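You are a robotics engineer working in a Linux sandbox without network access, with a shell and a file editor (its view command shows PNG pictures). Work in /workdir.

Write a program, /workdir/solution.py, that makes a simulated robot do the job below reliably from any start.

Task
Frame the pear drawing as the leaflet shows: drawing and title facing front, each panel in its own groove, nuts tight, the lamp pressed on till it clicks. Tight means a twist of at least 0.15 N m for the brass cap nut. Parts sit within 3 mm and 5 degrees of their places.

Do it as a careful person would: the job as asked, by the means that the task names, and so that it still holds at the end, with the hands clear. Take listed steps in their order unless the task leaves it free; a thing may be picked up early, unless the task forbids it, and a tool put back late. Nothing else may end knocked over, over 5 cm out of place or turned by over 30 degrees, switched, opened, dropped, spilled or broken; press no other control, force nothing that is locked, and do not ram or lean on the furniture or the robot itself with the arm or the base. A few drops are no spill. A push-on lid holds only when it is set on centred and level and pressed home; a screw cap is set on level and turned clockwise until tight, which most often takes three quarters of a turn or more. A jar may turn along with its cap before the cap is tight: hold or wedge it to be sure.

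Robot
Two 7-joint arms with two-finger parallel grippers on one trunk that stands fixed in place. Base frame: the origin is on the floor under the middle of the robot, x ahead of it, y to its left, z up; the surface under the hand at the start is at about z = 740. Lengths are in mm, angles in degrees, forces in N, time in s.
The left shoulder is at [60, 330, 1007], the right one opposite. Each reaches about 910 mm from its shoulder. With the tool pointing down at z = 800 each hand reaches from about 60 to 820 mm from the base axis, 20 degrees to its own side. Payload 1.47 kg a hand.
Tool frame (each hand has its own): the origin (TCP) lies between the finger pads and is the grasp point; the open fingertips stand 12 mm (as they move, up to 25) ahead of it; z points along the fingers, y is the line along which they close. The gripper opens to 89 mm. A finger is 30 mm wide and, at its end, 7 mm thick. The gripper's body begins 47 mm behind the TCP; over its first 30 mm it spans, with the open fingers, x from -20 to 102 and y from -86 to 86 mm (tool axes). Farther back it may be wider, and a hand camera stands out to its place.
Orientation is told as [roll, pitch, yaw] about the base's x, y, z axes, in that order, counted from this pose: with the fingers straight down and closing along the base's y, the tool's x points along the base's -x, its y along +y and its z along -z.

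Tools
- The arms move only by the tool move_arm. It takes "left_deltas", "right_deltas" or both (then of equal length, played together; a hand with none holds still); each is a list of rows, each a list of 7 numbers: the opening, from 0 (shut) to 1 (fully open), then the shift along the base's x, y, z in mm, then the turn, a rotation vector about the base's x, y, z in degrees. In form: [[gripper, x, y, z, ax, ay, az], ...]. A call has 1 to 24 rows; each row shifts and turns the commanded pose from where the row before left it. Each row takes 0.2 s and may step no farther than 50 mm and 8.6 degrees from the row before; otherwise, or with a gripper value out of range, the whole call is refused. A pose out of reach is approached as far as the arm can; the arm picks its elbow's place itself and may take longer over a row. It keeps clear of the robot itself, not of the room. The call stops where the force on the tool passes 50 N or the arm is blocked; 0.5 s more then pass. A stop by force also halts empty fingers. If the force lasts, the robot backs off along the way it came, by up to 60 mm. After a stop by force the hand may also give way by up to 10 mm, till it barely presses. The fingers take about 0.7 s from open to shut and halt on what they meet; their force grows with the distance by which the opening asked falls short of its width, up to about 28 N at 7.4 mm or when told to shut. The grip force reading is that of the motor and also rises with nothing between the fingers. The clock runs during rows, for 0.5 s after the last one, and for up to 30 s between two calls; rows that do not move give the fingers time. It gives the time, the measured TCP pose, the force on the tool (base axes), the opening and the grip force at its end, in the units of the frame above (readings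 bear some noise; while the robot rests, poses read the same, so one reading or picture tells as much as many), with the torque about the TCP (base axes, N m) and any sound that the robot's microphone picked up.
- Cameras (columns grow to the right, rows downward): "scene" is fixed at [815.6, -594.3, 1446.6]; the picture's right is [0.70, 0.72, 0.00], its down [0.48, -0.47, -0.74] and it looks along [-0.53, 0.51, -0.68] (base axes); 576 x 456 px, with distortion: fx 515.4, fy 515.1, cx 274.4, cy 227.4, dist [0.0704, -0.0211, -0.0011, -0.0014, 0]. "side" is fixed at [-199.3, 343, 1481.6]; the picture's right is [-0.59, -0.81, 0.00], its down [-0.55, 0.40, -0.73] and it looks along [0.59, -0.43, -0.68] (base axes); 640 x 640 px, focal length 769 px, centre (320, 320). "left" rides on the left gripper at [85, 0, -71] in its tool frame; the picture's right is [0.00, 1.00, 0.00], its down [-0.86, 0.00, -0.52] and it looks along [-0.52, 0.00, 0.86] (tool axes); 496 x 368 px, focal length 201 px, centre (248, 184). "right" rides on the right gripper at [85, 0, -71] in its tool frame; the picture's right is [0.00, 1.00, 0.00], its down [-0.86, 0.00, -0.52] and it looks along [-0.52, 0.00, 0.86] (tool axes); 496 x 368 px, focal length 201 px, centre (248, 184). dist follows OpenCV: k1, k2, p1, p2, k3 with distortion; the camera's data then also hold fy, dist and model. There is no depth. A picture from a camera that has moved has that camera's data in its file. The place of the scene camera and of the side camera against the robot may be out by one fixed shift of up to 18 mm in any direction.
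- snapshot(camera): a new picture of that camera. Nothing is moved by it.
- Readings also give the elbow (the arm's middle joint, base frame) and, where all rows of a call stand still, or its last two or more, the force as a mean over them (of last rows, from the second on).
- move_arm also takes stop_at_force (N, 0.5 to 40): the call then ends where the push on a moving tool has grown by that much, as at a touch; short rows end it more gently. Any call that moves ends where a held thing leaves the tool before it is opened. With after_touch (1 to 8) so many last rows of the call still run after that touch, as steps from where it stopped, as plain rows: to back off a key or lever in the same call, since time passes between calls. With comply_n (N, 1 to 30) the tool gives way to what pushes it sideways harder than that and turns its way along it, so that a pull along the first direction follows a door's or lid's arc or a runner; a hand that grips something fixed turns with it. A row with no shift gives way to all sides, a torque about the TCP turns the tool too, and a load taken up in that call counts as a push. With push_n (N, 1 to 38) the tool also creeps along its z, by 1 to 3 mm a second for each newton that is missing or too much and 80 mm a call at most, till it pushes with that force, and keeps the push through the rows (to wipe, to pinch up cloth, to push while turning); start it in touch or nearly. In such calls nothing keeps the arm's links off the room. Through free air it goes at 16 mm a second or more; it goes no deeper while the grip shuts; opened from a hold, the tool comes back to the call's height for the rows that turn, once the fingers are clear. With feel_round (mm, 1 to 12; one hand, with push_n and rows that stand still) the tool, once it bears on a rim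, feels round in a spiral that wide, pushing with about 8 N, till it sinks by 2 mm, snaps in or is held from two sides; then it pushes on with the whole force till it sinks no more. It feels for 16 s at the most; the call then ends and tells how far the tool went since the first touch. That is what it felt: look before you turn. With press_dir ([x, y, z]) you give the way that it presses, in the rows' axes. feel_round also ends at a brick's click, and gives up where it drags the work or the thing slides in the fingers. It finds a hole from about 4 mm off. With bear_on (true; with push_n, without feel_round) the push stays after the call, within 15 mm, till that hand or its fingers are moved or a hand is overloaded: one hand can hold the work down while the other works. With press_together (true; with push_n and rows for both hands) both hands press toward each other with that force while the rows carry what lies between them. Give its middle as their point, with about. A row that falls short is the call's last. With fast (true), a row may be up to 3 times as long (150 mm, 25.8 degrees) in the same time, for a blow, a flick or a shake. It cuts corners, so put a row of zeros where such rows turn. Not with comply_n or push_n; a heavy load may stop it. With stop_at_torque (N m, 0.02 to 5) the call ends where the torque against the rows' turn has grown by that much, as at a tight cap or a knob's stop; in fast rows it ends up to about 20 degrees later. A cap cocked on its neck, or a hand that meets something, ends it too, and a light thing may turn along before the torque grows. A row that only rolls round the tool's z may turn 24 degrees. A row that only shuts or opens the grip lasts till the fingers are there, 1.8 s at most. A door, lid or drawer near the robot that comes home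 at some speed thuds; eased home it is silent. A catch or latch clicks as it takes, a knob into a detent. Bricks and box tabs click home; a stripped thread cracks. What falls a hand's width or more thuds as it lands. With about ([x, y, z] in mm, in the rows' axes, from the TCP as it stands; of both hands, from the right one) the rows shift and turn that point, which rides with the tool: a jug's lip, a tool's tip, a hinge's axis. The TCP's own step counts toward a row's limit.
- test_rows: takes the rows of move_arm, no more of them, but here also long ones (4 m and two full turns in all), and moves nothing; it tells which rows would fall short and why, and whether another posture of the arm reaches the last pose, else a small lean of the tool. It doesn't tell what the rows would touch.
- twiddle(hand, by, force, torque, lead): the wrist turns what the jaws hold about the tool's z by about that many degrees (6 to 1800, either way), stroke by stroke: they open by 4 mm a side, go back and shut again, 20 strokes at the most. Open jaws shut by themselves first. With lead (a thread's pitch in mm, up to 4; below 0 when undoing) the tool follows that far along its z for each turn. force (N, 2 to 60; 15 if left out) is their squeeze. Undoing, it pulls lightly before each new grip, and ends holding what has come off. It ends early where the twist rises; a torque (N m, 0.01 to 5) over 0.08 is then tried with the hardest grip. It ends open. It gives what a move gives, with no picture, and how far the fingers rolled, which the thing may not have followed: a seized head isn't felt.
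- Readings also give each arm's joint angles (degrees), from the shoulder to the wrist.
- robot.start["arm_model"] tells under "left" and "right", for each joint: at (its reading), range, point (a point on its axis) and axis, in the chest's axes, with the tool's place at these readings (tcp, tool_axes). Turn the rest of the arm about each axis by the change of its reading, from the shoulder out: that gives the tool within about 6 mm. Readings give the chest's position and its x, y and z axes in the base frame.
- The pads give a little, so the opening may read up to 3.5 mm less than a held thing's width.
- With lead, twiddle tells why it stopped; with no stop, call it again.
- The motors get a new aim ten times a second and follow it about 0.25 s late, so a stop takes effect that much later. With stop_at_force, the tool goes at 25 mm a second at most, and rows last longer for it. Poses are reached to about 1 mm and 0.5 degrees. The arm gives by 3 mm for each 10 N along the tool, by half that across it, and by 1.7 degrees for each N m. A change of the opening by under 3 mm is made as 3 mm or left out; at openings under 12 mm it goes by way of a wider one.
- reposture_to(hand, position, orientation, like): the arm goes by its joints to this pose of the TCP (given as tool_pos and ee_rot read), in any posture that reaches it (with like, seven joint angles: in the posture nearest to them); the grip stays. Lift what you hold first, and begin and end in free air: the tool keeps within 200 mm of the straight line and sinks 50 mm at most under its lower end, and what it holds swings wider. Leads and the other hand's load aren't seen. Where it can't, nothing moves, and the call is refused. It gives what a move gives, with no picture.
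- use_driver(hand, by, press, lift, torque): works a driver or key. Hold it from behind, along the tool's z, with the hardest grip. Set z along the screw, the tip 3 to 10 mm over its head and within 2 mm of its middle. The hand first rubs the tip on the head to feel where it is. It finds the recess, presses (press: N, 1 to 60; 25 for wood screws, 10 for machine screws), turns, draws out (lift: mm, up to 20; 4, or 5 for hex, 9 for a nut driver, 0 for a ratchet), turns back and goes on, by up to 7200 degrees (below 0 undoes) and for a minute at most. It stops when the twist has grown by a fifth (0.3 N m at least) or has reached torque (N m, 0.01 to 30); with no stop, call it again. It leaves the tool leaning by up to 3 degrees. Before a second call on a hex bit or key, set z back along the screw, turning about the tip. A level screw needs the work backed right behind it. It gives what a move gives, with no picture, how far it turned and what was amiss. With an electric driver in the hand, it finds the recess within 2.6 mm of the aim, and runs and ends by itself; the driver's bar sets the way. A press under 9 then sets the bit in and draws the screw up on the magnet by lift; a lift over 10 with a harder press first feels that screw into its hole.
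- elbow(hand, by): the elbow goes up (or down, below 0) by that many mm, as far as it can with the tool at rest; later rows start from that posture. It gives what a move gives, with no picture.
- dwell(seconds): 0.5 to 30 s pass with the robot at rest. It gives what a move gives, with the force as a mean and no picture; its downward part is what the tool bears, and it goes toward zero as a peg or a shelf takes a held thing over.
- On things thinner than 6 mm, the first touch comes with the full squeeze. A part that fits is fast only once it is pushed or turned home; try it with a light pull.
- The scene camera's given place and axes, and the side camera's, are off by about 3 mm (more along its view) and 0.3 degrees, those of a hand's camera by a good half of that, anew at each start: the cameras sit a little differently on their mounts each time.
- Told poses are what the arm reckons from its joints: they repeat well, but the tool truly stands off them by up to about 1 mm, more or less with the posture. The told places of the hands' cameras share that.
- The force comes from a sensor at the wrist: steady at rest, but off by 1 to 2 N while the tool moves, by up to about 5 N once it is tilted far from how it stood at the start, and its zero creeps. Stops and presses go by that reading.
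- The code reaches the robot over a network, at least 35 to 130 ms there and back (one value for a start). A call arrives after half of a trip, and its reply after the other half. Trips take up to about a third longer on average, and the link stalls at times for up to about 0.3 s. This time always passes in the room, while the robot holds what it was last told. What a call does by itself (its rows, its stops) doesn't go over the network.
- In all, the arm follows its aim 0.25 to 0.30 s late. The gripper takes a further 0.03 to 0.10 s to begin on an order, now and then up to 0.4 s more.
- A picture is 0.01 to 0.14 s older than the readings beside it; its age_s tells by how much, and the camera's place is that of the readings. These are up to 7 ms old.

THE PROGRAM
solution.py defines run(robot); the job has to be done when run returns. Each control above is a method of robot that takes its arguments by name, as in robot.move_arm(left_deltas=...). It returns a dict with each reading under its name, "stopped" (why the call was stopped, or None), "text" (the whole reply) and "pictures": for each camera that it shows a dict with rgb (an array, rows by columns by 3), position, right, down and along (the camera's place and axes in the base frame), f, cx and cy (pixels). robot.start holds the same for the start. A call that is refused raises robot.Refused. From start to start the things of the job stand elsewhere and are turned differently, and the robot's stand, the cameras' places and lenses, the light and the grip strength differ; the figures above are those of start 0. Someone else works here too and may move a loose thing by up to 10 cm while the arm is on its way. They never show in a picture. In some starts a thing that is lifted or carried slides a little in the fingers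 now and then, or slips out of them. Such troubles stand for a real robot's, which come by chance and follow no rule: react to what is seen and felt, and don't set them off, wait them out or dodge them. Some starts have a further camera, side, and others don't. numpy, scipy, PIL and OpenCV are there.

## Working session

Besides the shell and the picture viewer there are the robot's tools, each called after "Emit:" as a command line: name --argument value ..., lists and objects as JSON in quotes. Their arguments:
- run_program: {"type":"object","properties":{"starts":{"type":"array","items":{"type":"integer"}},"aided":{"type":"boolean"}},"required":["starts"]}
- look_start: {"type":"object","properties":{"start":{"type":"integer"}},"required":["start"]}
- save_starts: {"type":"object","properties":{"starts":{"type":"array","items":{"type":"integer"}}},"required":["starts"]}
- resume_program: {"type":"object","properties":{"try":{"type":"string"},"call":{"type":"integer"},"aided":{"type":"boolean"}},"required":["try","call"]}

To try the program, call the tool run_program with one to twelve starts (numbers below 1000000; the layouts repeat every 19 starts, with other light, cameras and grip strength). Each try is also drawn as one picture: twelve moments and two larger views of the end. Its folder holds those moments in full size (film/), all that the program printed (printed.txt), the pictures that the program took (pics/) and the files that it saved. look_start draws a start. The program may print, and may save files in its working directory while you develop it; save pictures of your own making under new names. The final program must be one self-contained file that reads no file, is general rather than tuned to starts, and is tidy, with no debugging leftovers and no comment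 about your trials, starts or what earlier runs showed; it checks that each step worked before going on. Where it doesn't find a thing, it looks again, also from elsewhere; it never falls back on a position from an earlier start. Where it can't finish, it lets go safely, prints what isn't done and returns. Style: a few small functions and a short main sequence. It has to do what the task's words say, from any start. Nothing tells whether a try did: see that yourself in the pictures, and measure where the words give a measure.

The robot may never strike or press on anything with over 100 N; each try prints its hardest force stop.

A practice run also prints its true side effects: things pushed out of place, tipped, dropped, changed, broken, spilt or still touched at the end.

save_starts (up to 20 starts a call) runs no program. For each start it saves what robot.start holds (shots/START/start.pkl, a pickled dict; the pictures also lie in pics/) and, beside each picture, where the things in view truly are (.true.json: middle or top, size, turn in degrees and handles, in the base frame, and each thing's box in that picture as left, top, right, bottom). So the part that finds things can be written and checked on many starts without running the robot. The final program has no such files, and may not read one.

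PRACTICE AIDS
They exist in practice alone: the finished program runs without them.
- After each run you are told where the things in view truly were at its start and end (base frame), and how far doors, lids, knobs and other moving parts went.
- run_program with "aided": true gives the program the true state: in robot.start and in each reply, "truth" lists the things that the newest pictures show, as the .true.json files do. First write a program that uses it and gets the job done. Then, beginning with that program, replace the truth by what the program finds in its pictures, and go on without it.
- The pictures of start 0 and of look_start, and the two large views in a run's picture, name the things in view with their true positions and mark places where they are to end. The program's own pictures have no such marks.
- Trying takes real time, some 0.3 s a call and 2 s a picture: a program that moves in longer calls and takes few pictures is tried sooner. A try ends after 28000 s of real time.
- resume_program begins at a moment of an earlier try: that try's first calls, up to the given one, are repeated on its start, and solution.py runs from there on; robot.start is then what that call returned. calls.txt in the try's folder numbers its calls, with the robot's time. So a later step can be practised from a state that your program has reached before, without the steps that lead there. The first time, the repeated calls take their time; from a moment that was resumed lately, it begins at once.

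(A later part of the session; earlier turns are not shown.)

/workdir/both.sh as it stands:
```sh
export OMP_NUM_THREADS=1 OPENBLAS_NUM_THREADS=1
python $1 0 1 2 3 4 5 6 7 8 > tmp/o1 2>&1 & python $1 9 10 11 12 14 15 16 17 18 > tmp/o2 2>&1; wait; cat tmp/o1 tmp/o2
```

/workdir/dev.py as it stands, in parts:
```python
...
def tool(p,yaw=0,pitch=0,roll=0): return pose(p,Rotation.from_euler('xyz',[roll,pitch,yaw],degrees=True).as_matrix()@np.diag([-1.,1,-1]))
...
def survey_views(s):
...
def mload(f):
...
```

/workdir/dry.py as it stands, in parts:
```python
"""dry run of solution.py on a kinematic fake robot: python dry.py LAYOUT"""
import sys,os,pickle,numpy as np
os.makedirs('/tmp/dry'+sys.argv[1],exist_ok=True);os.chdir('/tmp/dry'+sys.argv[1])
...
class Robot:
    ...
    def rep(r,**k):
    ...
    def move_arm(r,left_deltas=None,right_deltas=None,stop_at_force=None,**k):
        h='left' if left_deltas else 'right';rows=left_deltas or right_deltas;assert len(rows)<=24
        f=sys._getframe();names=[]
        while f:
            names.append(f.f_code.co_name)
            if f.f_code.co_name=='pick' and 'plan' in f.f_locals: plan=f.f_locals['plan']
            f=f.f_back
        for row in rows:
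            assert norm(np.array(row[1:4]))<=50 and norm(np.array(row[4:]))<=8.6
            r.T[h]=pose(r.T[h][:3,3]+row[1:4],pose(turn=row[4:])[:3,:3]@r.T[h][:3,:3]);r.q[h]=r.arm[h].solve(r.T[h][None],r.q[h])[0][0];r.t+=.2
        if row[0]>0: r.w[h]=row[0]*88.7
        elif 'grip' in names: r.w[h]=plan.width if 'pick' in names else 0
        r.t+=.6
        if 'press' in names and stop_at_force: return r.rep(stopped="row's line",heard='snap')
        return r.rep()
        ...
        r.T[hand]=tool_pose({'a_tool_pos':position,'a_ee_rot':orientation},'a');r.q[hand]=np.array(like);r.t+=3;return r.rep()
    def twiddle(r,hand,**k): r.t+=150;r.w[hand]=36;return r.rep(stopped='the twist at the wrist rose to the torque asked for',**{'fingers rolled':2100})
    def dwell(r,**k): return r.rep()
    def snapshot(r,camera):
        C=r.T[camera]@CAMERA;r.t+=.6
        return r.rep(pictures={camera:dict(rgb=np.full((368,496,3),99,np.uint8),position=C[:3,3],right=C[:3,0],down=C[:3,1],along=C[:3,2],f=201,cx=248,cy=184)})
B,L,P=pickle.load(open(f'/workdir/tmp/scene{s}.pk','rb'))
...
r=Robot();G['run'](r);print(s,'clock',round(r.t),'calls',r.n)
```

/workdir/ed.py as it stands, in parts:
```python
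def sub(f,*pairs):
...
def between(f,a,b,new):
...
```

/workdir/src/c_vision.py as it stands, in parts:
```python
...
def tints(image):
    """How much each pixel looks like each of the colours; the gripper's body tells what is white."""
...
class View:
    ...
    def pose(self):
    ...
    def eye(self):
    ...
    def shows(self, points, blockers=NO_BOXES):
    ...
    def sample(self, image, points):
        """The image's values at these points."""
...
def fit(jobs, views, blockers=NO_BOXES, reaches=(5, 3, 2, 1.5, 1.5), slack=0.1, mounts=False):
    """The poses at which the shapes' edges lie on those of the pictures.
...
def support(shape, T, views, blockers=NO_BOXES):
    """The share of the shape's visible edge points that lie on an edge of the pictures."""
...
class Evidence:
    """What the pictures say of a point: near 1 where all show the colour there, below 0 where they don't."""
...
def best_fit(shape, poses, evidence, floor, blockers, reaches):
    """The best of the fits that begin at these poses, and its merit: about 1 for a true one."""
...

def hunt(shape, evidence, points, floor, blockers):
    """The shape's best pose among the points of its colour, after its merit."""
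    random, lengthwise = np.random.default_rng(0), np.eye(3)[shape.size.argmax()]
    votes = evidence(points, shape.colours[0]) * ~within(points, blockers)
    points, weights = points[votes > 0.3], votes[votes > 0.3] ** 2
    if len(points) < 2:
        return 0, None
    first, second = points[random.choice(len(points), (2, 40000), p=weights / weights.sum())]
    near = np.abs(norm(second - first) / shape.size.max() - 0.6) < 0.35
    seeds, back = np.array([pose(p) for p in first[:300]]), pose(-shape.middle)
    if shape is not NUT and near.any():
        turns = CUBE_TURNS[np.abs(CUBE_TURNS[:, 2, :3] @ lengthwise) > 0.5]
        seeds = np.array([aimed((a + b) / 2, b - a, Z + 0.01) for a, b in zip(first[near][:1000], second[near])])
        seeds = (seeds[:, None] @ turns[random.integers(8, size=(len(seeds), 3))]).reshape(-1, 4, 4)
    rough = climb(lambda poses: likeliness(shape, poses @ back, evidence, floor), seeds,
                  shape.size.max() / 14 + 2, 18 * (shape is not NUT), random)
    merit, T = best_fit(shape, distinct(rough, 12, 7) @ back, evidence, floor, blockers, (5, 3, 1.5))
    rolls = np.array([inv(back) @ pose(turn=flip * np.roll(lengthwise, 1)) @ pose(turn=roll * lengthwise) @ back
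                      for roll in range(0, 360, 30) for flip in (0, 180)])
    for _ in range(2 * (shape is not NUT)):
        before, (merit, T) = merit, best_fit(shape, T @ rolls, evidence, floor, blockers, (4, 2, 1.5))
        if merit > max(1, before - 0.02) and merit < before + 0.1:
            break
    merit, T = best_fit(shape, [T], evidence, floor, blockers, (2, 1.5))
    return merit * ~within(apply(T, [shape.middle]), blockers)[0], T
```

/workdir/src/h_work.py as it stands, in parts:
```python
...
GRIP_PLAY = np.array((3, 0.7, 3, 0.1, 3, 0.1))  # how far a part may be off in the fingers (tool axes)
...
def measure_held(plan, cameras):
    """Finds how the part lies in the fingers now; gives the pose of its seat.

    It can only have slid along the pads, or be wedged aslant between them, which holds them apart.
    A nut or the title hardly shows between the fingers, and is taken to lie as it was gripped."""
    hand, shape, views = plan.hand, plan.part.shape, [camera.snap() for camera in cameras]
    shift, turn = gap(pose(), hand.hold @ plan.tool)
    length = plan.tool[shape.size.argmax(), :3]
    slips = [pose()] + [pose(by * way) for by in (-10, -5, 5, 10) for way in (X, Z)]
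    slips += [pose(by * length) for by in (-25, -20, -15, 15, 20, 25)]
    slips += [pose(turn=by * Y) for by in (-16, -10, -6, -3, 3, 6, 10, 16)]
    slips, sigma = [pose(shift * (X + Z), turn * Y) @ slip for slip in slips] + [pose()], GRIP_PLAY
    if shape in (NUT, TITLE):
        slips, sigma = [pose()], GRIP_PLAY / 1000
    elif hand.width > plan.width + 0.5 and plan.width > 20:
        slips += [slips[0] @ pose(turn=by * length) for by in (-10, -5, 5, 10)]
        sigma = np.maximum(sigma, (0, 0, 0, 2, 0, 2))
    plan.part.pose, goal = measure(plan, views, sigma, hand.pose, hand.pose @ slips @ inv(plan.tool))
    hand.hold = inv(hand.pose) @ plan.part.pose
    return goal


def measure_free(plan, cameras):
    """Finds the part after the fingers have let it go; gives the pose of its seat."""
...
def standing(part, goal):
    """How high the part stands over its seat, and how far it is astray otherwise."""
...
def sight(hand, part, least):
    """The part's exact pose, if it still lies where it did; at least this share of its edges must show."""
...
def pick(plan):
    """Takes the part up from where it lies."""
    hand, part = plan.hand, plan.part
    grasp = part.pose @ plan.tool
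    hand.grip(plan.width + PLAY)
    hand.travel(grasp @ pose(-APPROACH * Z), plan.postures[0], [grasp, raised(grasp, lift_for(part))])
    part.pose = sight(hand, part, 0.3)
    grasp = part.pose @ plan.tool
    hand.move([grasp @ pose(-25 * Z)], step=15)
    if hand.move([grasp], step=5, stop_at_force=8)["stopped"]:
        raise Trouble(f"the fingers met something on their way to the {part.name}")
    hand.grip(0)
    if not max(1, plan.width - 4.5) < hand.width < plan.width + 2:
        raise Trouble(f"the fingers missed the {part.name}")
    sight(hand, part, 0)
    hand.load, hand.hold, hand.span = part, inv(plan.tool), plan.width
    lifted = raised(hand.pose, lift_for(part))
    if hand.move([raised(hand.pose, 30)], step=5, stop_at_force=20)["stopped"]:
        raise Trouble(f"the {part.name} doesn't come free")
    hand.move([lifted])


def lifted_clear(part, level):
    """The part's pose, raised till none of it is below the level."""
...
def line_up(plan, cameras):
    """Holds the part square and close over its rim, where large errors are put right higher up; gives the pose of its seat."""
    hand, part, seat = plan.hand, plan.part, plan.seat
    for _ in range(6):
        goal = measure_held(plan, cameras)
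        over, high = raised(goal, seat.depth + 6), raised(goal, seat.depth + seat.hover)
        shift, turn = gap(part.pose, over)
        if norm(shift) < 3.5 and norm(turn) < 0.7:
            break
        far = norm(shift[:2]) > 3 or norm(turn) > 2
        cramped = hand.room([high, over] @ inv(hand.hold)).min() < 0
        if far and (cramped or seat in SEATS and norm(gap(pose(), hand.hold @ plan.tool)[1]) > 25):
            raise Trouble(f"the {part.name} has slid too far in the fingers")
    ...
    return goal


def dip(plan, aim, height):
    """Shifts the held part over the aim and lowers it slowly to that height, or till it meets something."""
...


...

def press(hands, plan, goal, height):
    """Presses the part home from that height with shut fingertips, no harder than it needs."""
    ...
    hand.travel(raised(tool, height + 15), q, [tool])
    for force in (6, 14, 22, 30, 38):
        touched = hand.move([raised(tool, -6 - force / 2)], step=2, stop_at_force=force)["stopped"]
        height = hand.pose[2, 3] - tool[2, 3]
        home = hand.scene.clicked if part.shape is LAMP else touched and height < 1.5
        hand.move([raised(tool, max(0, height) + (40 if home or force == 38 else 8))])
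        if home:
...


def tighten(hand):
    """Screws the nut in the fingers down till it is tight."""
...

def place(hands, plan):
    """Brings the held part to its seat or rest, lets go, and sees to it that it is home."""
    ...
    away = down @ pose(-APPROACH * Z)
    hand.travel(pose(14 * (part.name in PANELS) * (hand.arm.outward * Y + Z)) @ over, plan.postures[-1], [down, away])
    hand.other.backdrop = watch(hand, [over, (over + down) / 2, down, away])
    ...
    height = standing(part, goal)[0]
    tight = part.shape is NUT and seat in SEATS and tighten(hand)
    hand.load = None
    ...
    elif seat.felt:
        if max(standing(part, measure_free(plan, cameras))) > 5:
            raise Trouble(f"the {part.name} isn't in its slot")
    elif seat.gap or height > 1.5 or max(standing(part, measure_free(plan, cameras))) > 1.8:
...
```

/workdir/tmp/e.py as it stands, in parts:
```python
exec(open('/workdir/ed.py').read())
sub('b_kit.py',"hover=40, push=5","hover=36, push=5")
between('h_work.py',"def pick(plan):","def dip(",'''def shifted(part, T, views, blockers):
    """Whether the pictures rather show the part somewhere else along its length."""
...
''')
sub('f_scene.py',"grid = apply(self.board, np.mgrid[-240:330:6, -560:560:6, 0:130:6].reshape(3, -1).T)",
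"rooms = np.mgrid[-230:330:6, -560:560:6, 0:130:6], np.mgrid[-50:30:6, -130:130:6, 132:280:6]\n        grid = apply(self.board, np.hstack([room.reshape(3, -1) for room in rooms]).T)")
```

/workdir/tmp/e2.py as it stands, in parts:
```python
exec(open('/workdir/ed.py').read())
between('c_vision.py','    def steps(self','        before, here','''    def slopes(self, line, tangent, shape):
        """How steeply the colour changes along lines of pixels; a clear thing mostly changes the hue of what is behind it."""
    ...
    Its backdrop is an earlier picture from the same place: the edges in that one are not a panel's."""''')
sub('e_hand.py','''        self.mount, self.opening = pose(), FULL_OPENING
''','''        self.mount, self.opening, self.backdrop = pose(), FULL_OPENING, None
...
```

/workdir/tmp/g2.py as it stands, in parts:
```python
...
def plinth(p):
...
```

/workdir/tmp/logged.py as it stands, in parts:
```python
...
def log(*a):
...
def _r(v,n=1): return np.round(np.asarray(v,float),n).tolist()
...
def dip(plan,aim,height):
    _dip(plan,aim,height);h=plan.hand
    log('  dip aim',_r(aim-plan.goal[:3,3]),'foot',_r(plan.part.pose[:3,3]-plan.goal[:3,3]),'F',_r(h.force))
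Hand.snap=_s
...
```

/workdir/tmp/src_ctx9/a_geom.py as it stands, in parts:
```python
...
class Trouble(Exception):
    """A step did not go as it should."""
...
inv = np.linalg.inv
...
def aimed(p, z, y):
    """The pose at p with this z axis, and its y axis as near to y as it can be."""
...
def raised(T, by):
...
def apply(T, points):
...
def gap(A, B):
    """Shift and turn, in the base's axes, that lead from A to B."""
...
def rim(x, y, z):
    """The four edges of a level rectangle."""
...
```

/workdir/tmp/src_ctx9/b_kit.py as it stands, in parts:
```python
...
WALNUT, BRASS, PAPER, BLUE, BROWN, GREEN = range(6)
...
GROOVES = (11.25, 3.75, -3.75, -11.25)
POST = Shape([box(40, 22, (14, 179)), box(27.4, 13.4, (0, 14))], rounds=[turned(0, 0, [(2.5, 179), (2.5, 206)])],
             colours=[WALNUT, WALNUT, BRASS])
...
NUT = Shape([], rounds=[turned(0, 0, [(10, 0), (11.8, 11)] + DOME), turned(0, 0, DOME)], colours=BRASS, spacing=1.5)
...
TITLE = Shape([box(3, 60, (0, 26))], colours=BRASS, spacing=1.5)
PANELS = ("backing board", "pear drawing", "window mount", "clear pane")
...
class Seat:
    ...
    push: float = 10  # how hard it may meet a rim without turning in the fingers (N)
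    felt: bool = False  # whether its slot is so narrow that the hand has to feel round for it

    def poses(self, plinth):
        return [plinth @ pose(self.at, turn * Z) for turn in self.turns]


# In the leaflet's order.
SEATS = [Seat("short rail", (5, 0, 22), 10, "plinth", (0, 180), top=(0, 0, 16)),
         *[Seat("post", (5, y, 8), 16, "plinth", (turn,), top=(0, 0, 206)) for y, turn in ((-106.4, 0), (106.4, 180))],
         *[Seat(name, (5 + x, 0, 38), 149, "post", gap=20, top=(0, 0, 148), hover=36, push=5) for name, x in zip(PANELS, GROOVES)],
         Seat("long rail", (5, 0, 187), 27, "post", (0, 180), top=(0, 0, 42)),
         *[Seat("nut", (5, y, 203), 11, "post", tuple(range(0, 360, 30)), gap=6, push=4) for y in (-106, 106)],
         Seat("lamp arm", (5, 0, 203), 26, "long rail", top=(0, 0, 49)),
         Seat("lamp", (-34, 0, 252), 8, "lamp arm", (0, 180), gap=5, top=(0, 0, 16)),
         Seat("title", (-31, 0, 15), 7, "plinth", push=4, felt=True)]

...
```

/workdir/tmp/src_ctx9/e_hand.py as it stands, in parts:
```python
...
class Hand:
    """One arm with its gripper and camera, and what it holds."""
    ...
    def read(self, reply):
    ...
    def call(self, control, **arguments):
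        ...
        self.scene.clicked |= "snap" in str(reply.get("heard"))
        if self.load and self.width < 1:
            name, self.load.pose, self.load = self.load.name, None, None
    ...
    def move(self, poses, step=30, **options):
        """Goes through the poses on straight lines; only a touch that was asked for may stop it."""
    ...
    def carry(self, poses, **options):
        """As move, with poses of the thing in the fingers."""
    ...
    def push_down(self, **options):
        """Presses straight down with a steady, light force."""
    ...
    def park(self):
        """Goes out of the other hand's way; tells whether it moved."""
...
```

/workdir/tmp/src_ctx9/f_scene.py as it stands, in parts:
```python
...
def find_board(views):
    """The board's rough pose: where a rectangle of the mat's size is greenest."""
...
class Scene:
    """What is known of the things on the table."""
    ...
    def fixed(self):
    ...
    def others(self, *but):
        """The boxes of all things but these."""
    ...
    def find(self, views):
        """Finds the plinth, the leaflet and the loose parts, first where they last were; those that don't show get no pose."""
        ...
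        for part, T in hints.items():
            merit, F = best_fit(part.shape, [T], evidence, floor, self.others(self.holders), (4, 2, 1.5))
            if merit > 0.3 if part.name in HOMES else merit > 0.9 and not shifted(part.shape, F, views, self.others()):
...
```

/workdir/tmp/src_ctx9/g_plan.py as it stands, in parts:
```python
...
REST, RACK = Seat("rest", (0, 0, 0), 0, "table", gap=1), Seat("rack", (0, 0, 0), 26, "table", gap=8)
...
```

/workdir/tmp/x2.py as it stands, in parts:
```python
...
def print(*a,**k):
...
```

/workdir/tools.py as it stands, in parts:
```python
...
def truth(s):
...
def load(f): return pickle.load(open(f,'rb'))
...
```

```bash
cd /workdir && cp -r src tmp/src_ctx10 && cat > tmp/e1.py <<'EOF'
exec(open('/workdir/ed.py').read())
sub('b_kit.py','''    felt: bool = False  # whether its slot is so narrow that the hand has to feel round for it

    def poses(self, plinth):
        return [plinth @ pose(self.at, turn * Z) for turn in self.turns]
''','''    felt: bool = False  # whether its slot is so narrow that the hand has to feel round for it
    lead: float = 0  # a panel goes in tilted, with one corner so far ahead of its middle
    flat: tuple = None  # from the seat to a flat spot, where a small part is first stood to feel how it is held

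    def poses(self, plinth):
        return [plinth @ pose(self.at, turn * Z) for turn in self.turns]

    def poised(self, goal, height):
        """The part's pose for going in, with its lowest corner so high over the rim."""
        return raised(goal, self.depth + self.lead + height) @ pose(turn=-np.degrees(self.lead / 100) * X)
''',
'''gap=20, top=(0, 0, 148), hover=36, push=5) for name, x in zip(PANELS, GROOVES)],''',
'''gap=41, top=(0, 0, 148), hover=36, push=5, lead=7)
           for name, x in zip(PANELS, GROOVES)],''',
'''gap=6, push=4) for y in (-106, 106)],''','''gap=6, push=4, flat=(0, -y / 3, 0))
           for y in (-106, 106)],''',
'''push=4, felt=True)]''','''push=4, felt=True, flat=(-7.5, 0, 7))]''')
sub('e_hand.py','if self.load and self.width < 1:','if self.load and (self.width < 1 or "left the tool" in str(reply["stopped"])):')
sub('h_work.py','''    A nut or the title hardly shows between the fingers, and is taken to lie as it was gripped."""''','''    A nut or the title hardly shows between the fingers, and is taken to lie as it was felt to."""''',
'slips, sigma = [pose()], GRIP_PLAY / 1000','slips, sigma = [hand.hold @ plan.tool], GRIP_PLAY / 1000',
'part.pose = sight(hand, part, 0.3)','part.pose = sight(hand, part, 0.45 if part.shape is NUT else 0.3)',
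'''over, high = raised(goal, seat.depth + 6), raised(goal, seat.depth + seat.hover)''','''over, high = seat.poised(goal, 6), seat.poised(goal, seat.hover - seat.lead)''')
between('h_work.py','def dip(','def press(','''def feel_foot(plan):
    """Stands the held part on the flat spot beside its seat, which tells how far it has slid down in the fingers."""
    hand, spot = plan.hand, pose(plan.hand.scene.plinth.pose[:3, :3] @ plan.seat.flat) @ plan.goal
    hand.carry([raised(spot, hand.load.pose[2, 3] - spot[2, 3]), raised(spot, 14)], step=10, stop_at_force=8)
    if not hand.carry([raised(spot, -7)], step=1, stop_at_force=3)["stopped"]:
        raise Trouble(f"the {plan.part.name} meets nothing beside its seat")
    hand.hold = inv(hand.pose) @ raised(hand.load.pose, spot[2, 3] - hand.load.pose[2, 3]) 
    hand.move([raised(hand.pose, plan.seat.depth + 6 - plan.seat.flat[2])], step=5)
    hand.carry([plan.seat.poised(plan.goal, 6)], step=10, stop_at_force=8)


def dip(plan, aim, height):
    """Shifts the held part over the aim and lowers it slowly to that height, or till it meets something.

    A tilted panel sways, so that each corner in turn finds its groove with room to spare, and is then set upright."""
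    hand, seat, foot = plan.hand, plan.seat, plan.part.pose[:3, 3]
    heights = np.linspace(seat.depth + 3, height, 12) + seat.lead
    sways = seat.lead * np.interp(heights - seat.depth, (-3, 2), (0.22, -0.22))
    path = [pose(apply(aim, (0, sway, h)) - foot) @ hand.pose for sway, h in zip(sways, heights)]
    upright = [raised(aim, height) @ inv(hand.hold)] if seat.lead else []
    hand.move(path + upright, step=4, stop_at_force=seat.push)


def insert(plan, cameras):
    """Brings the held part down into its seat; where it meets a rim, it is lifted, lined up anew and tried a little aside."""
    hand, part, seat = plan.hand, plan.part, plan.seat
    entry = max(seat.depth - 10 - seat.lead, seat.gap - 3)
    if seat.flat:
        feel_foot(plan)
    elif part.name in PANELS:
        hand.carry([seat.poised(plan.goal, seat.hover - seat.lead)], step=5, stop_at_force=8)
    for attempt in range(10):
        aside = pose(turn=137.5 * attempt * Z)[:3, 0] * 0.7 * np.sqrt(max(0, attempt - 1))
        dip(plan, pose(aside) @ line_up(plan, cameras), entry)
        goal = measure_held(plan, cameras)
        for search in ({}, {"feel_round": 4}) if seat.felt else ():
            if standing(part, goal)[0] > seat.depth / 2:
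                hand.push_down(**search)
        height, astray = standing(part, goal)
        if seat is REST or height < (max(entry, seat.gap) + seat.depth) / 2 and (seat.felt or astray < 3.5):
            if entry > seat.gap - 3:
                hand.move([pose(aside / 2) @ raised(goal, seat.gap - 3) @ inv(hand.hold)], step=4, stop_at_force=8 if seat.lead else 10)
            if not seat.lead or standing(part, goal)[0] < seat.gap + 15:
                return goal
        hand.carry([lifted_clear(part, goal[2, 3] + seat.depth + 6)], step=10)
    raise Trouble(f"the {part.name} doesn't go into its seat")


''')
sub('h_work.py','''    for force in (6, 14, 22, 30, 38):
''','''    forces = (6, 14) if part.name in PANELS else (6, 14, 22, 30, 38)
    for force in forces:
''','home or force == 38 else','home or force == forces[-1] else',
'pose(14 * (part.name in PANELS) * (hand.arm.outward * Y + Z)) @ over','pose(14 * (part.name in PANELS) * (Z - Y)) @ over',
'seat in SEATS and tighten(hand)','seat in SEATS and tighten(plan, goal)')
between('h_work.py','def tighten(','def place(','''def tighten(plan, goal):
    """Screws the nut in the fingers down, with the hand set true on it every few strokes; tells whether it got tight."""
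    hand, rolled = plan.hand, 0
    hand.other.park()
    hand.load = None
    for _ in range(10):
        reply = hand.call("twiddle", hand=hand.side, by=450, torque=0.25, lead=1)
        rolled, hand.opening = rolled + reply["fingers rolled"], hand.width
        if reply["stopped"]:
            break
        hand.move([aimed(apply(goal, plan.tool[:3, 3]) + max(0, 6 - rolled / 360) * Z, -Z, hand.pose[:3, 1])], step=4)
    return "torque" in str(reply["stopped"]) and rolled > 1400


''')
EOF
python tmp/e1.py; grep -h "twiddle" runs/031_start*/log.txt | cut -c1-260 | head -8; grep -h "left the tool" runs/03*/log.txt | cut -c1-250 | head -5;  sed -n 60,100p dev.py
```

```text
   690 #340    ! right twiddle [405.0, -200.6, 979.7] [-0.2, -0.1, -0.4] [0.02, -0.03, -0.01] None {'fingers rolled': 1040.0, 'strokes': 7}
   750 #341    ! right twiddle [403.7, -200.7, 978.6] [-0.1, -0.1, -0.4] [0.03, -0.02, 0.0] None {'fingers rolled': 950.0, 'strokes': 6}
   782 #342    ! right twiddle [404.4, -201.5, 978.3] [-0.3, 0.2, -0.2] [-0.01, -0.05, -0.01] the twist at the wrist rose to the torque asked for {'fingers rolled': 212.0, 'strokes': 4}
   923 #393    ! right twiddle [404.4, 10.8, 980.7] [-0.4, 0.1, -0.5] [0.0, -0.07, 0.0] None {'fingers rolled': 1070.0, 'strokes': 7}
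   991 #394    ! right twiddle [403.8, 11.0, 977.0] [-0.5, 0.1, -0.3] [-0.01, -0.08, 0.0] None {'fingers rolled': 1080.0, 'strokes': 7}
  1010 #395    ! right twiddle [404.1, 10.9, 977.3] [-0.6, 0.0, -0.3] [0.02, -0.09, 0.01] the twist at the wrist rose to the torque asked for {'fingers rolled': 20.0, 'strokes': 2}
   646 #338    ! right twiddle [504.2, -100.6, 980.1] [0.2, -0.8, -0.7] [0.14, 0.01, 0.01] None {'fingers rolled': 1050.0, 'strokes': 7}
   706 #339    ! right twiddle [503.3, -101.4, 978.7] [0.2, -0.9, -0.6] [0.16, 0.01, 0.0] None {'fingers rolled': 900.0, 'strokes': 6}
   796 #352    ! right move_arm [416.4, -359.1, 804.5] [-0.5, 0.0, -0.2] [0.01, -0.08, -0.01] stopped in row 7 (right hand): the held thing left the tool; the commanded pose is now the measured one {}
   484 #277    ! right move_arm [288.8, -366.9, 799.2] [0.2, -0.3, 0.3] [0.02, 0.03, 0.01] stopped in row 6 (right hand): the held thing left the tool; the commanded pose is now the measured one {}
   484 #277 >>> Trouble: the right hand didn't get through: stopped in row 6 (right hand): the held thing left the tool; the commanded pose is now the measured one
   104 #38    ! left move_arm [596.0, 178.1, 805.2] [-0.3, 0.2, -0.1] [-0.03, -0.04, -0.01] stopped in row 7 (left hand): the held thing left the tool; the commanded pose is now the measured one {}
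   534 #284    ! left move_arm [525.3, 390.5, 1076.0] [-0.1, 0.0, -0.2] [-0.01, -0.02, 0.0] stopped in row 5 (left hand): the held thing left the tool; the commanded pose is now the measured one {'heard': 'thud'}
    return sc
TN={'short rail':'short','long rail':'long','lamp':'picture lamp','nut':'nut','post':'post'}
def terr(t,s):
    if t.pose is None: return None
    c=apply(t.pose,(t.shape.corners.min(0)+t.shape.corners.max(0))/2)
    C=apply(t.pose,t.shape.corners);c2=(C.min(0)+C.max(0))/2
    tr=[x for x in truth(s%19) if TN.get(t.name,t.name) in x['name']]
    return round(float(min([min(norm(c-x['centre']),norm(c2-x['centre'])) for x in tr])),1)
def mload(f):
    m=load(f);st=m['state'];sc=Scene();sc.board=sc.plinth.pose=sc.holders.pose=st['board'];sc.leaflet.pose=st['leaflet'];sc.known=True;sc.rack=st.get('rack');sc.plinth.pose=st.get('plinth',st['board'])
    for p,(T,k) in zip(sc.parts,st['parts']): p.pose,p.seat=T,None if k is None else SEATS[k]
    hs={k:FakeHand(k) for k in('left','right')}
    for k in hs: hs[k].mount=st['mounts'][k];hs[k].scene=sc
    m['views']=[View(p,hs[k],rb) for p,k,rb in m['views']]
    for v,b in zip(m['views'],m.get('backs',())): v.backdrop=b and View(b[0],hs[b[1]],b[2])
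    m['scene']=sc;m['part']=sc.parts[m['part']];m['hands']=hs
    return m
def mshow(run,ns,s=2,plain=False,cols=2,size=None):
    ims=[]
    for n in ns:
        m=mload(glob.glob(f'/workdir/runs/{run}*/m{n}.pk')[0]);p=m['part']
        for v in m['views']:
            c=v.project(apply(m['T'],p.shape.middle));crop=None
            if size: c=np.clip(c,size/2,v.size-size/2);crop=np.r_[c-size/2,c+size/2]
            if plain: ims.append(overlay(v,[],s,crop=crop))
            ims.append(overlay(v,[(p.shape,m['T'])]+([] if size else [m['scene'].plinth]),s,m['scene'].others(p,m['scene'].plinth),crop=crop))
    montage(ims,'/workdir/tmp/m1.png',cols)
```

```bash
cd /workdir && python - <<'EOF'
exec(open('/workdir/ed.py').read())
sub('h_work.py','step=1, stop_at_force=3)["stopped"]','step=1, stop_at_force=plan.seat.push)["stopped"]','spot[2, 3] - hand.load.pose[2, 3]) \n','spot[2, 3] - hand.load.pose[2, 3])\n')
EOF
cat > tmp/c1.py <<'EOF'
exec(open('/workdir/dev.py').read())
import re
for run in sorted(glob.glob('/workdir/runs/03[01]_start*'))+sorted(glob.glob('/workdir/runs/028_start*')):
    for f in sorted(glob.glob(run+'/m*.pk'),key=lambda f:int(re.search(r'm(\d+).pk',f).group(1)))[-3:]:
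        m=load(f)
        if 'guesses' not in m or len(m['guesses'])!=6 or m['part']!=8: continue
        m=mload(f);p=m['part'];V=m['views'];sc=m['scene'];b=sc.others(p);G=m['goal']
        ev=Evidence(V,sc.fixed())
        T=fit([(TITLE,G,np.array((1,1,1,1,1,1.)),pose(G[:3,3]))],V,b,(3,2,1.5),0.5)[0]
        face=lambda T:apply(T,[(-1.5,y,z) for y in range(-26,27,4) for z in (11,15,19,23)])
        br=lambda T:[round(float((v.sample(v.tints[...,BRASS],face(T))[v.shows(face(T))]).mean()),2) if v.shows(face(T)).any() else None for v in V]
        print(run[-11:],f.split('/')[-1],np.r_[gap(G,T)].round(1),round(support(TITLE,T,V,b),2),'brass',br(G),'aside',br(pose(70*Y)@G),'above',br(raised(G,24)))
EOF
python tmp/c1.py 2>&1 | tail -30
```

```text
/030_start0 m87.pk [ 0.3 -0.9  0.4  0.4  0.1 -0.1] 0.76 brass [1.0, 0.0] aside [0.0, 0.0] above [0.0, 0.0]
030_start13 m83.pk [-0.2  0.3 -0.1  0.1 -0.1 -0.1] 0.84 brass [0.36, 1.0] aside [0.0, 0.0] above [0.0, 0.0]
/030_start9 m72.pk [ 0.3 -0.   0.1  0.2  0.1  0.3] 0.88 brass [1.0, 1.0] aside [0.0, None] above [0.0, 0.0]
031_start38 m527.pk [-0.8  1.  -0.7 -0.2 -0.2  0.1] 0.69 brass [1.0, 0.0] aside [0.0, 0.1] above [0.0, 0.07]
031_start39 m474.pk [-0.3 -0.7 -0.1 -0.2  0.2 -0.3] 0.71 brass [0.99, 1.0] aside [0.0, 0.0] above [0.16, 0.0]
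031_start40 m477.pk [ 0.4  1.   1.  -0.2  0.2  0.1] 0.73 brass [0.0, 1.0] aside [0.0, 0.0] above [0.0, 0.0]
031_start41 m733.pk [-0.1  0.7  0.6 -0.3 -0.1 -1. ] 0.67 brass [0.98, 1.0] aside [0.02, 0.0] above [0.13, 0.0]
031_start44 m533.pk [ 0.3  0.7  0.1 -0.4  0.3  0.1] 0.74 brass [0.79, 1.0] aside [0.0, 0.0] above [0.26, 0.0]
031_start47 m456.pk [-0.4  0.7  0.  -0.  -0.1  0. ] 0.8 brass [0.0, 0.98] aside [0.0, 0.0] above [0.0, 0.0]
031_start49 m514.pk [ 0.   0.5 -0.5 -0.1  0.3 -0.2] 0.72 brass [0.92, 1.0] aside [0.0, 0.0] above [0.16, 0.0]
031_start51 m855.pk [-0.2  0.7  0.7 -0.5  0.1 -0.6] 0.8 brass [0.94, 1.0] aside [0.0, 0.0] above [0.13, 0.0]
031_start54 m551.pk [ 0.1 -0.7  0.1  0.   0.2  0.2] 0.73 brass [1.0, 1.0] aside [0.0, None] above [0.0, 0.0]
028_start24 m495.pk [-0.5 -0.7 -0.9 -0.5 -0.  -0.5] 0.75 brass [0.96, 1.0] aside [0.0, 0.0] above [0.06, 0.0]
028_start26 m445.pk [-0.3 -0.1  1.  -0.1 -0.3  0.1] 0.88 brass [1.0, 0.88] aside [0.0, 0.0] above [0.0, 0.1]
028_start29 m538.pk [-0.6 -0.7  1.3 -0.  -0.1 -0.4] 0.59 brass [0.99, 1.0] aside [0.0, 0.0] above [0.04, 0.0]
028_start32 m736.pk [ 0.5 -0.2 -0.6  0.2  0.5  0.4] 0.77 brass [0.41, 1.0] aside [0.0, 0.0] above [0.23, 0.0]
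```

```bash
cd /workdir && python - <<'EOF'
exec(open('/workdir/ed.py').read())
sub('h_work.py','''        if max(standing(part, measure_free(plan, cameras))) > 5:
''','''        face = apply(goal, [(0, y, z) for y in range(-26, 27, 4) for z in range(11, 24, 4)])
        if all(view.sample(view.tints[..., BRASS], face).mean() < 0.6 for view in map(Hand.snap, cameras)):
''')
sub('c_vision.py','''def hunt(shape, evidence, points, floor, blockers):''','''def rolled(shape, T, rolls=(0, -24, -12, 12, 24), flips=(0,)):
    """The pose rolled about the shape's length and turned end for end; a nut is taken to stand."""
    lengthwise, middle = np.eye(3)[shape.size.argmax()], pose(shape.middle)
    turns = [pose(turn=flip * np.roll(lengthwise, 1)) @ pose(turn=roll * lengthwise) for roll in rolls for flip in flips]
    return [T] if shape is NUT else T @ middle @ turns @ inv(middle)


def hunt(shape, evidence, points, floor, blockers):''',
'''    rolls = np.array([inv(back) @ pose(turn=flip * np.roll(lengthwise, 1)) @ pose(turn=roll * lengthwise) @ back
                      for roll in range(0, 360, 30) for flip in (0, 180)])
    for _ in range(2 * (shape is not NUT)):
        before, (merit, T) = merit, best_fit(shape, T @ rolls, evidence, floor, blockers, (4, 2, 1.5))
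''','''    for _ in range(2):
        guesses = rolled(shape, T, range(0, 360, 30), (0, 180))
        before, (merit, T) = merit, best_fit(shape, guesses, evidence, floor, blockers, (4, 2, 1.5))
''','best_fit(shape, [T], evidence, floor, blockers, (2, 1.5))','best_fit(shape, rolled(shape, T), evidence, floor, blockers, (3, 2, 1.5))')
sub('f_scene.py','''            merit, F = best_fit(part.shape, [T], evidence, floor, self.others(self.holders), (4, 2, 1.5))''','''            merit, F = best_fit(part.shape, rolled(part.shape, T), evidence, floor, self.others(self.holders), (4, 2, 1.5))''')
EOF
sed -i 's/^        br=lambda.*/        face=lambda T:apply(T,[(0,y,z) for y in range(-26,27,4) for z in range(11,24,4)]);br=lambda T:[round(float(v.sample(v.tints[...,BRASS],face(T)).mean()),2) for v in V]/' tmp/c1.py; python tmp/c1.py | cut -d' ' -f1,2 > /dev/null; python tmp/c1.py | sed 's/.*brass/brass/' | tr '\n' ';'
cat > tmp/c2.py <<'EOF'
exec(open('/workdir/dev.py').read())
_st=Scene.settled
def st(s,shape,T,views):
    F=_st(s,shape,T,views);b=s.others()
    if shape is POST: print('  settled',apply(T,shape.middle).round(0),T[2,:3].round(2),'->',F[2,:3].round(2),round(support(shape,T,views,b),2),round(support(shape,F,views,b),2))
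    return F
Scene.settled=st
vs=survey_views(41);sc=Scene();sc.board=find_board(vs[:2]);t=time.time();sc.find(vs);print(time.time()-t,[(p.name,None if p.pose is None else p.middle.round(0).tolist()) for p in sc.parts[:6]])
EOF
python tmp/c2.py
```

```text
brass [1.0, 0.0] aside [0.0, 0.0] above [0.0, 0.0];brass [0.27, 1.0] aside [0.0, 0.0] above [0.0, 0.0];brass [1.0, 0.99] aside [0.0, 0.0] above [0.0, 0.0];brass [1.0, 0.0] aside [0.0, 0.16] above [0.0, 0.11];brass [1.0, 1.0] aside [0.0, 0.0] above [0.01, 0.0];brass [0.0, 1.0] aside [0.0, 0.0] above [0.0, 0.0];brass [1.0, 1.0] aside [0.0, 0.0] above [0.0, 0.0];brass [0.97, 1.0] aside [0.0, 0.0] above [0.06, 0.0];brass [0.0, 0.98] aside [0.0, 0.0] above [0.0, 0.0];brass [1.0, 1.0] aside [0.0, 0.0] above [0.01, 0.0];brass [1.0, 1.0] aside [0.0, 0.0] above [0.0, 0.0];brass [1.0, 0.98] aside [0.0, 0.0] above [0.0, 0.0];brass [0.92, 1.0] aside [0.0, 0.0] above [0.0, 0.0];brass [1.0, 0.86] aside [0.0, 0.01] above [0.0, 0.0];brass [1.0, 1.0] aside [0.0, 0.0] above [0.0, 0.0];brass [0.77, 1.0] aside [0.0, 0.0] above [0.07, 0.0];  settled [574.  32. 756.] [-0.07 -1.   -0.04] -> [-0.07 -1.   -0.04] 0.75 0.75
  settled [ 414. -102.  779.] [-0.   -1.    0.03] -> [-0.   -1.    0.03] 0.7 0.7
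27.45243191719055 [('short rail', [303.0, 138.0, 754.0]), ('post', [414.0, -102.0, 779.0]), ('post', [574.0, 32.0, 756.0]), ('long rail', [306.0, -121.0, 754.0]), ('nut', None), ('nut', None)]
```

```bash
cd /workdir && grep -n "survey\|PLAN\|>>>" runs/031_start41/log.txt | cut -c1-330 | head -24; python - <<'EOF'
exec(open('/workdir/dev.py').read())
for t in truth(3):
    if 'nut' in t['name'] or 'post' in t['name']: print({k:v for k,v in t.items() if k!='box'})
EOF
python tmp/a6.py
```

```text
1:    36 #23 survey 10 [449.3, 104.3] [('short rail', [303.0, 138.0, 754.0]), ('post', [415.0, -102.0, 773.0]), ('post', [574.0, 32.0, 756.0]), ('long rail', [306.0, -121.0, 754.0]), ('nut', None), ('nut', None), ('lamp arm', [505.0, -251.0, 792.0]), ('lamp', [369.0, -231.0, 754.0]), ('title', [309.0, 394.0, 763.0])]
4:    36 #23 PLAN short rail right c17 w40 lean 0/0 tip[0.0, -0.0, 5.0] to short rail [454.0, 104.0, 768.0] (1s, real 196)
12:    96 #49 PLAN post left c20 w40 lean 37/60 tip[0.0, -3.0, 95.0] to post [454.0, 211.0, 754.0] (3s, real 241)
14:   118 #58 >>> Trouble: the fingers missed the post
15:   163 #80 survey 8 [449.3, 104.3] [('post', [417.0, -102.0, 774.0]), ('post', [574.0, 32.0, 757.0]), ('long rail', [306.0, -120.0, 754.0]), ('nut', None), ('nut', None), ('lamp arm', [505.0, -251.0, 792.0]), ('lamp', [368.0, -231.0, 754.0]), ('title', [309.0, 394.0, 763.0])]
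18:   163 #80 PLAN post left c20 w40 lean 38/60 tip[0.0, -3.0, 95.0] to post [454.0, 211.0, 754.0] (6s, real 299)
20:   191 #89 >>> Trouble: the fingers missed the post
21:   227 #110 survey 8 [449.3, 104.3] [('post', [419.0, -102.0, 773.0]), ('post', [574.0, 32.0, 757.0]), ('long rail', [306.0, -120.0, 754.0]), ('nut', None), ('nut', None), ('lamp arm', [505.0, -251.0, 792.0]), ('lamp', [370.0, -230.0, 754.0]), ('title', [309.0, 394.0, 763.0])]
24:   227 #110 PLAN post left c21 w40 lean 39/60 tip[0.0, -3.0, 95.0] to post [454.0, 211.0, 754.0] (2s, real 360)
26:   249 #117 >>> Trouble: the fingers missed the post
27:   284 #137 survey 8 [449.3, 104.3] [('post', [423.0, -101.0, 774.0]), ('post', [574.0, 32.0, 756.0]), ('long rail', [306.0, -121.0, 754.0]), ('nut', None), ('nut', None), ('lamp arm', [505.0, -251.0, 792.0]), ('lamp', [369.0, -230.0, 754.0]), ('title', [309.0, 394.0, 763.0])]
30:   284 #137 PLAN post left c19 w40 lean 35/60 tip[0.0, -3.0, 95.0] to post [454.0, 211.0, 754.0] (2s, real 411)
32:   305 #144 >>> Trouble: the fingers missed the post
33:   338 #164 survey 8 [449.3, 104.3] [('post', [423.0, -102.0, 773.0]), ('post', [574.0, 32.0, 757.0]), ('long rail', [306.0, -121.0, 754.0]), ('nut', None), ('nut', None), ('lamp arm', [505.0, -251.0, 792.0]), ('lamp', [370.0, -232.0, 754.0]), ('title', [309.0, 394.0, 763.0])]
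36:   338 #164 PLAN post left c20 w40 lean 37/60 tip[0.0, -3.0, 95.0] to post [454.0, 211.0, 754.0] (2s, real 461)
38:   363 #171 >>> Trouble: the fingers missed the post
39:   421 #195 survey 8 [449.3, 104.3] [('post', [425.0, -102.0, 779.0]), ('post', [575.0, 32.0, 756.0]), ('long rail', [306.0, -121.0, 754.0]), ('nut', None), ('nut', None), ('lamp arm', [505.0, -251.0, 792.0]), ('lamp', [369.0, -230.0, 754.0]), ('title', [309.0, 394.0, 763.0])]
42:   421 #195 PLAN post left c18 w40 lean 29/60 tip[0.0, -12.0, 90.0] to post [454.0, 211.0, 754.0] (2s, real 527)
52:   482 #230 PLAN post right c27 w40 lean 17/75 tip[0.0, 2.0, 79.0] to post [454.0, -2.0, 754.0] (1s, real 599)
100:   584 #341 >>> Trouble: the post doesn't go into its seat
106:   639 #369 survey 8 [449.3, 104.3] [('post', [721.0, -252.0, 751.0]), ('long rail', [306.0, -120.0, 754.0]), ('nut', [424.0, -116.0, 756.0]), ('nut', [419.0, -156.0, 756.0]), ('lamp arm', [505.0, -251.0, 792.0]), ('lamp', [369.0, -230.0, 754.0]), ('title', [309.0, 394.0, 763.0])]
108:   650 #371 PLAN post right c24 w40 lean 15/75 tip[0.0, 2.0, 113.0] to post [454.0, -2.0, 754.0] (0s, real 838)
116:   694 #400 PLAN backing board left c15 w3 lean 2/0 tip[0.0, 0.0, 114.0] to backing board [466.0, 104.0, 784.0] (1s, real 890)
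125:   747 #434 PLAN pear drawing left c22 w3 lean 1/0 tip[0.0, 0.0, 135.0] to pear drawing [458.0, 104.0, 784.0] (0s, real 982)
{'name': 'grooved post', 'centre': [576.0, 40.0, 756.0], 'size': [22.0, 40.0, 206.0], 'yaw': -180.0, 'tilt': 92, 'foot_top_z': [739.0, 772.0]}
{'name': 'grooved post', 'centre': [415.0, -94.0, 778.0], 'size': [22.0, 40.0, 206.0], 'yaw': -91.0, 'tilt': 89, 'foot_top_z': [765.0, 791.0]}
{'name': 'brass cap nut', 'centre': [425.0, -114.0, 756.0], 'size': [24.0, 23.0, 20.0], 'yaw': 66.0, 'tilt': 0, 'foot_top_z': [746.0, 766.0]}
55 y axis [0.39 0.02 0.92] z [-0.03  1.   -0.  ] mid [ 414.68 -101.68  772.62] survey support 0.62 like 0.68
   -40 [ -1.   -0.1 -43.9  -0.9  -0.3   0.9] 0.5 | survey [ -1.  -0. -48.] 0.97 0.64
   -30 [  2.5   0.4 -22.8  -0.4   2.    1.6] 0.56 | survey [ -2.   0. -22.] 1.07 0.71
   -20 [  1.7   0.3 -22.2  -0.4   1.3   1.9] 0.56 | survey [ -2.   0. -22.] 1.06 0.7
   -10 [  0.6  -0.1 -10.6   0.7  -0.2  -0.2] 0.42 | survey [-0. -0. -2.] 0.97 0.63
   0 [ 0.8 -0.1 -0.8  0.2  0.6 -0.8] 0.41 | survey [0. 0. 0.] 0.96 0.62
   10 [ 0.7 -0.3  8.6 -1.2  1.3 -2.1] 0.34 | survey [-0.  0.  2.] 0.96 0.63
   20 [-1.   0.4 24.2 -1.7 -0.8 -1.2] 0.48 | survey [-1.  0. 16.] 0.89 0.56
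   30 [-0.8  0.5 36.4 -1.  -0.8 -1.3] 0.46 | survey [ 0. -0. 39.] 0.89 0.57
   40 [-1.1  0.7 40.8 -0.4 -1.6 -1. ] 0.46 | survey [-1.  2. 40.] 0.81 0.5
86 y axis [0.42 0.01 0.91] z [-0.03  1.    0.  ] mid [ 416.55 -101.87  773.7 ] survey support 0.62 like 0.62
   -40 [ -0.6  -0.1 -45.3  -0.1  -0.1   0.6] 0.53 | survey [ -0.  -0. -48.] 0.92 0.62
   -30 [  0.6   0.1 -24.    0.2   0.1   1.1] 0.57 | survey [ -1.   0. -23.] 0.98 0.67
   -20 [ -1.1  -0.1 -23.1   1.    0.4   4. ] 0.74 | survey [ -1.   0. -25.] 0.99 0.68
   -10 [  2.   -0.1 -18.2   0.8   1.3   1.5] 0.43 | survey [ -1.   0. -23.] 0.98 0.67
   0 [ 0.1 -0.   0.9  0.5 -0.2 -1.7] 0.35 | survey [ 0. -0.  0.] 0.93 0.62
   10 [ 0.8 -0.2  8.9 -0.5  0.1 -2.3] 0.34 | survey [0. 0. 0.] 0.93 0.62
   20 [ 1.6 -0.6 23.8  0.1  0.2  2.2] 0.5 | survey [-1.  0. 27.] 0.92 0.65
   30 [-1.3  0.5 29.3  1.1 -0.5  5.1] 0.69 | survey [-1.  0. 28.] 0.92 0.64
   40 [-2.2  1.1 38.4  1.1 -0.5  2.7] 0.54 | survey [-1.  2. 38.] 0.82 0.55
114 y axis [0.45 0.01 0.89] z [-0.04  1.    0.01] mid [ 418.88 -101.98  772.97] survey support 0.58 like 0.66
   -40 [ -0.5  -0.3 -47.3  -0.4  -0.3   0.6] 0.55 | survey [ -0.  -0. -51.] 0.92 0.59
   -30 [  0.5  -0.  -26.2  -0.2   0.2   1.6] 0.56 | survey [ -1.   0. -27.] 1.06 0.73
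   -20 [  1.8   0.2 -24.7  -0.1   0.9   2.9] 0.6 | survey [ -1.   0. -27.] 1.06 0.73
   -10 [-1.8 -0.2 -6.6  2.2 -0.5  0.8] 0.52 | survey [-0. -0. -7.] 0.86 0.52
   0 [-1.4 -0.1  0.1  0.6 -0.2 -0.3] 0.41 | survey [-0.  0. -0.] 0.91 0.58
   10 [-1.4  0.  13.6 -1.6  0.2 -2.8] 0.49 | survey [ 0. -1.  5.] 0.9 0.57
   20 [-1.2  0.1 23.4 -1.2 -0.1 -0.6] 0.51 | survey [-1.  0. 22.] 0.87 0.57
   30 [-1.4  0.3 35.7 -0.4 -0.6 -0.1] 0.49 | survey [-1.  0. 35.] 0.96 0.67
   40 [-1.1  0.3 39.9  0.2 -0.6  0.3] 0.48 | survey [-0.  0. 38.] 0.85 0.56
```

```bash
cd /workdir && python - <<'EOF'
s=open('tmp/logged.py').read()
s=s.replace("log('  dip aim',_r(aim-plan.goal[:3,3])","log('  dip aim',_r(aim[:3,3]-plan.goal[:3,3])")
s+='''_ff=feel_foot
def feel_foot(plan):
    a=plan.hand.hold;_ff(plan);log('  foot felt',_r(plan.hand.hold[:3,3]-a[:3,3]))
'''
open('tmp/logged.py','w').write(s)
s=open('dry.py').read()
s=s.replace("        if 'press' in names and stop_at_force","        if 'feel_foot' in names and stop_at_force==4: r.T[h]=raised(r.T[h],7);return r.rep(stopped=\"row's line\")\n        if 'press' in names and stop_at_force")
s=s.replace("np.full((368,496,3),99,np.uint8)","np.full((368,496,3),250 if 'place' in [f.name for f in traceback.extract_stack()[-5:]] else 99,np.uint8)").replace("import sys,os,pickle","import sys,os,pickle,traceback")
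s=s.replace("return r.rep(stopped='the twist at the wrist rose to the torque asked for',**{'fingers rolled':2100})","r.k=getattr(r,'k',0)+1;return r.rep(stopped=None if r.k%5 else 'the twist at the wrist rose to the torque asked for',**{'fingers rolled':450})")
open('dry.py','w').write(s)
EOF
bash both.sh tmp/t5.py
```

```text
0 29 [0.9, 0.6, 0.7, 0.8, 0.6, 0.6, 1.2, 2.0, 1.1] [0.94, 0.6] groove [(1.0, 25), (0.6, 24)]
1 29 [2.4, 1.9, 0.6, 1.2, 1.3, 1.5, 2.4, 0.9, 1.6] [1.0, 0.63] groove [(1.0, 42), (0.6, 42)]
2 34 [1.5, 1.8, 1.8, 0.7, 2.2, 1.4, 2.4, 2.6, 1.1] [0.94, 0.44] groove [(1.0, 180), (0.5, 0)]
3 29 [1.2, 0.8, 0.5, 0.8, None, 1.5, 0.7, 0.6, 0.9] [1.07, 0.86] groove [(1.0, 174), (0.6, 0)]
4 27 [1.4, 1.0, 1.5, 0.1, 2.6, 1.1, 1.5, 1.1, 1.0] [0.9, 0.58] groove [(0.6, 0), (0.1, 0)]
5 28 [0.5, 1.9, 1.8, 0.5, 1.6, 1.4, 1.5, 1.0, 0.9] [1.01, 0.56] groove [(1.0, 61), (0.4, 61)]
6 28 [0.9, 1.4, 1.1, 1.4, 1.2, 1.2, 0.9, 1.2, 0.7] [1.05, 0.65] groove [(0.6, 0), (0.0, 142)]
7 32 [0.9, 2.0, 1.2, 1.7, None, 1.2, 1.2, 2.2, 0.4] [1.07, 0.8] groove [(0.7, 0), (0.6, 0)]
8 28 [1.0, 1.0, 1.0, 1.2, 2.2, 2.3, 0.7, 2.3, 1.0] [0.89, 0.77] groove [(0.3, 0), (0.6, 0)]
9 29 [0.7, 1.3, 0.6, 0.8, 0.9, 0.7, 0.6, 1.6, 0.4] [1.06, 0.71] groove [(0.4, 0), (1.0, 0)]
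10 31 [0.2, 0.5, 0.8, 0.6, 1.6, 0.9, 0.7, 1.0, 0.4] [0.97, 0.65] groove [(0.0, 161), (0.7, 0)]
11 29 [0.6, 0.7, 1.0, 0.6, 0.8, 1.4, 2.1, 0.5, 0.1] [1.0, 0.75] groove [(0.0, 0), (0.6, 0)]
12 29 [1.0, 0.2, 0.5, 0.6, 0.9, 0.8, 1.3, 0.3, 0.4] [0.95, 0.76] groove [(0.7, 118), (0.0, 0)]
14 29 [0.8, 0.7, 0.5, 0.4, 1.0, 1.3, 0.6, 0.5, 1.0] [1.11, 0.76] groove [(0.7, 136), (0.0, 135)]
15 28 [0.8, 0.9, 0.9, 0.6, 0.2, 0.3, 1.0, 0.4, 0.5] [1.0, 0.63] groove [(0.6, 0), (0.6, 0)]
16 30 [1.4, 0.9, 0.5, 0.9, 0.6, 0.6, 1.1, 0.6, 1.0] [0.84, 0.72] groove [(0.0, 90), (0.0, 0)]
17 30 [1.1, 0.8, 0.8, 0.6, 0.9, 0.5, 0.6, 0.6, 0.5] [1.06, 0.68] groove [(0.7, 119), (0.0, 0)]
18 29 [0.9, 0.8, 1.0, 0.4, 0.5, 0.5, 2.1, 0.8, 0.6] [1.0, 0.74] groove [(0.9, 0), (0.0, 101)]
```

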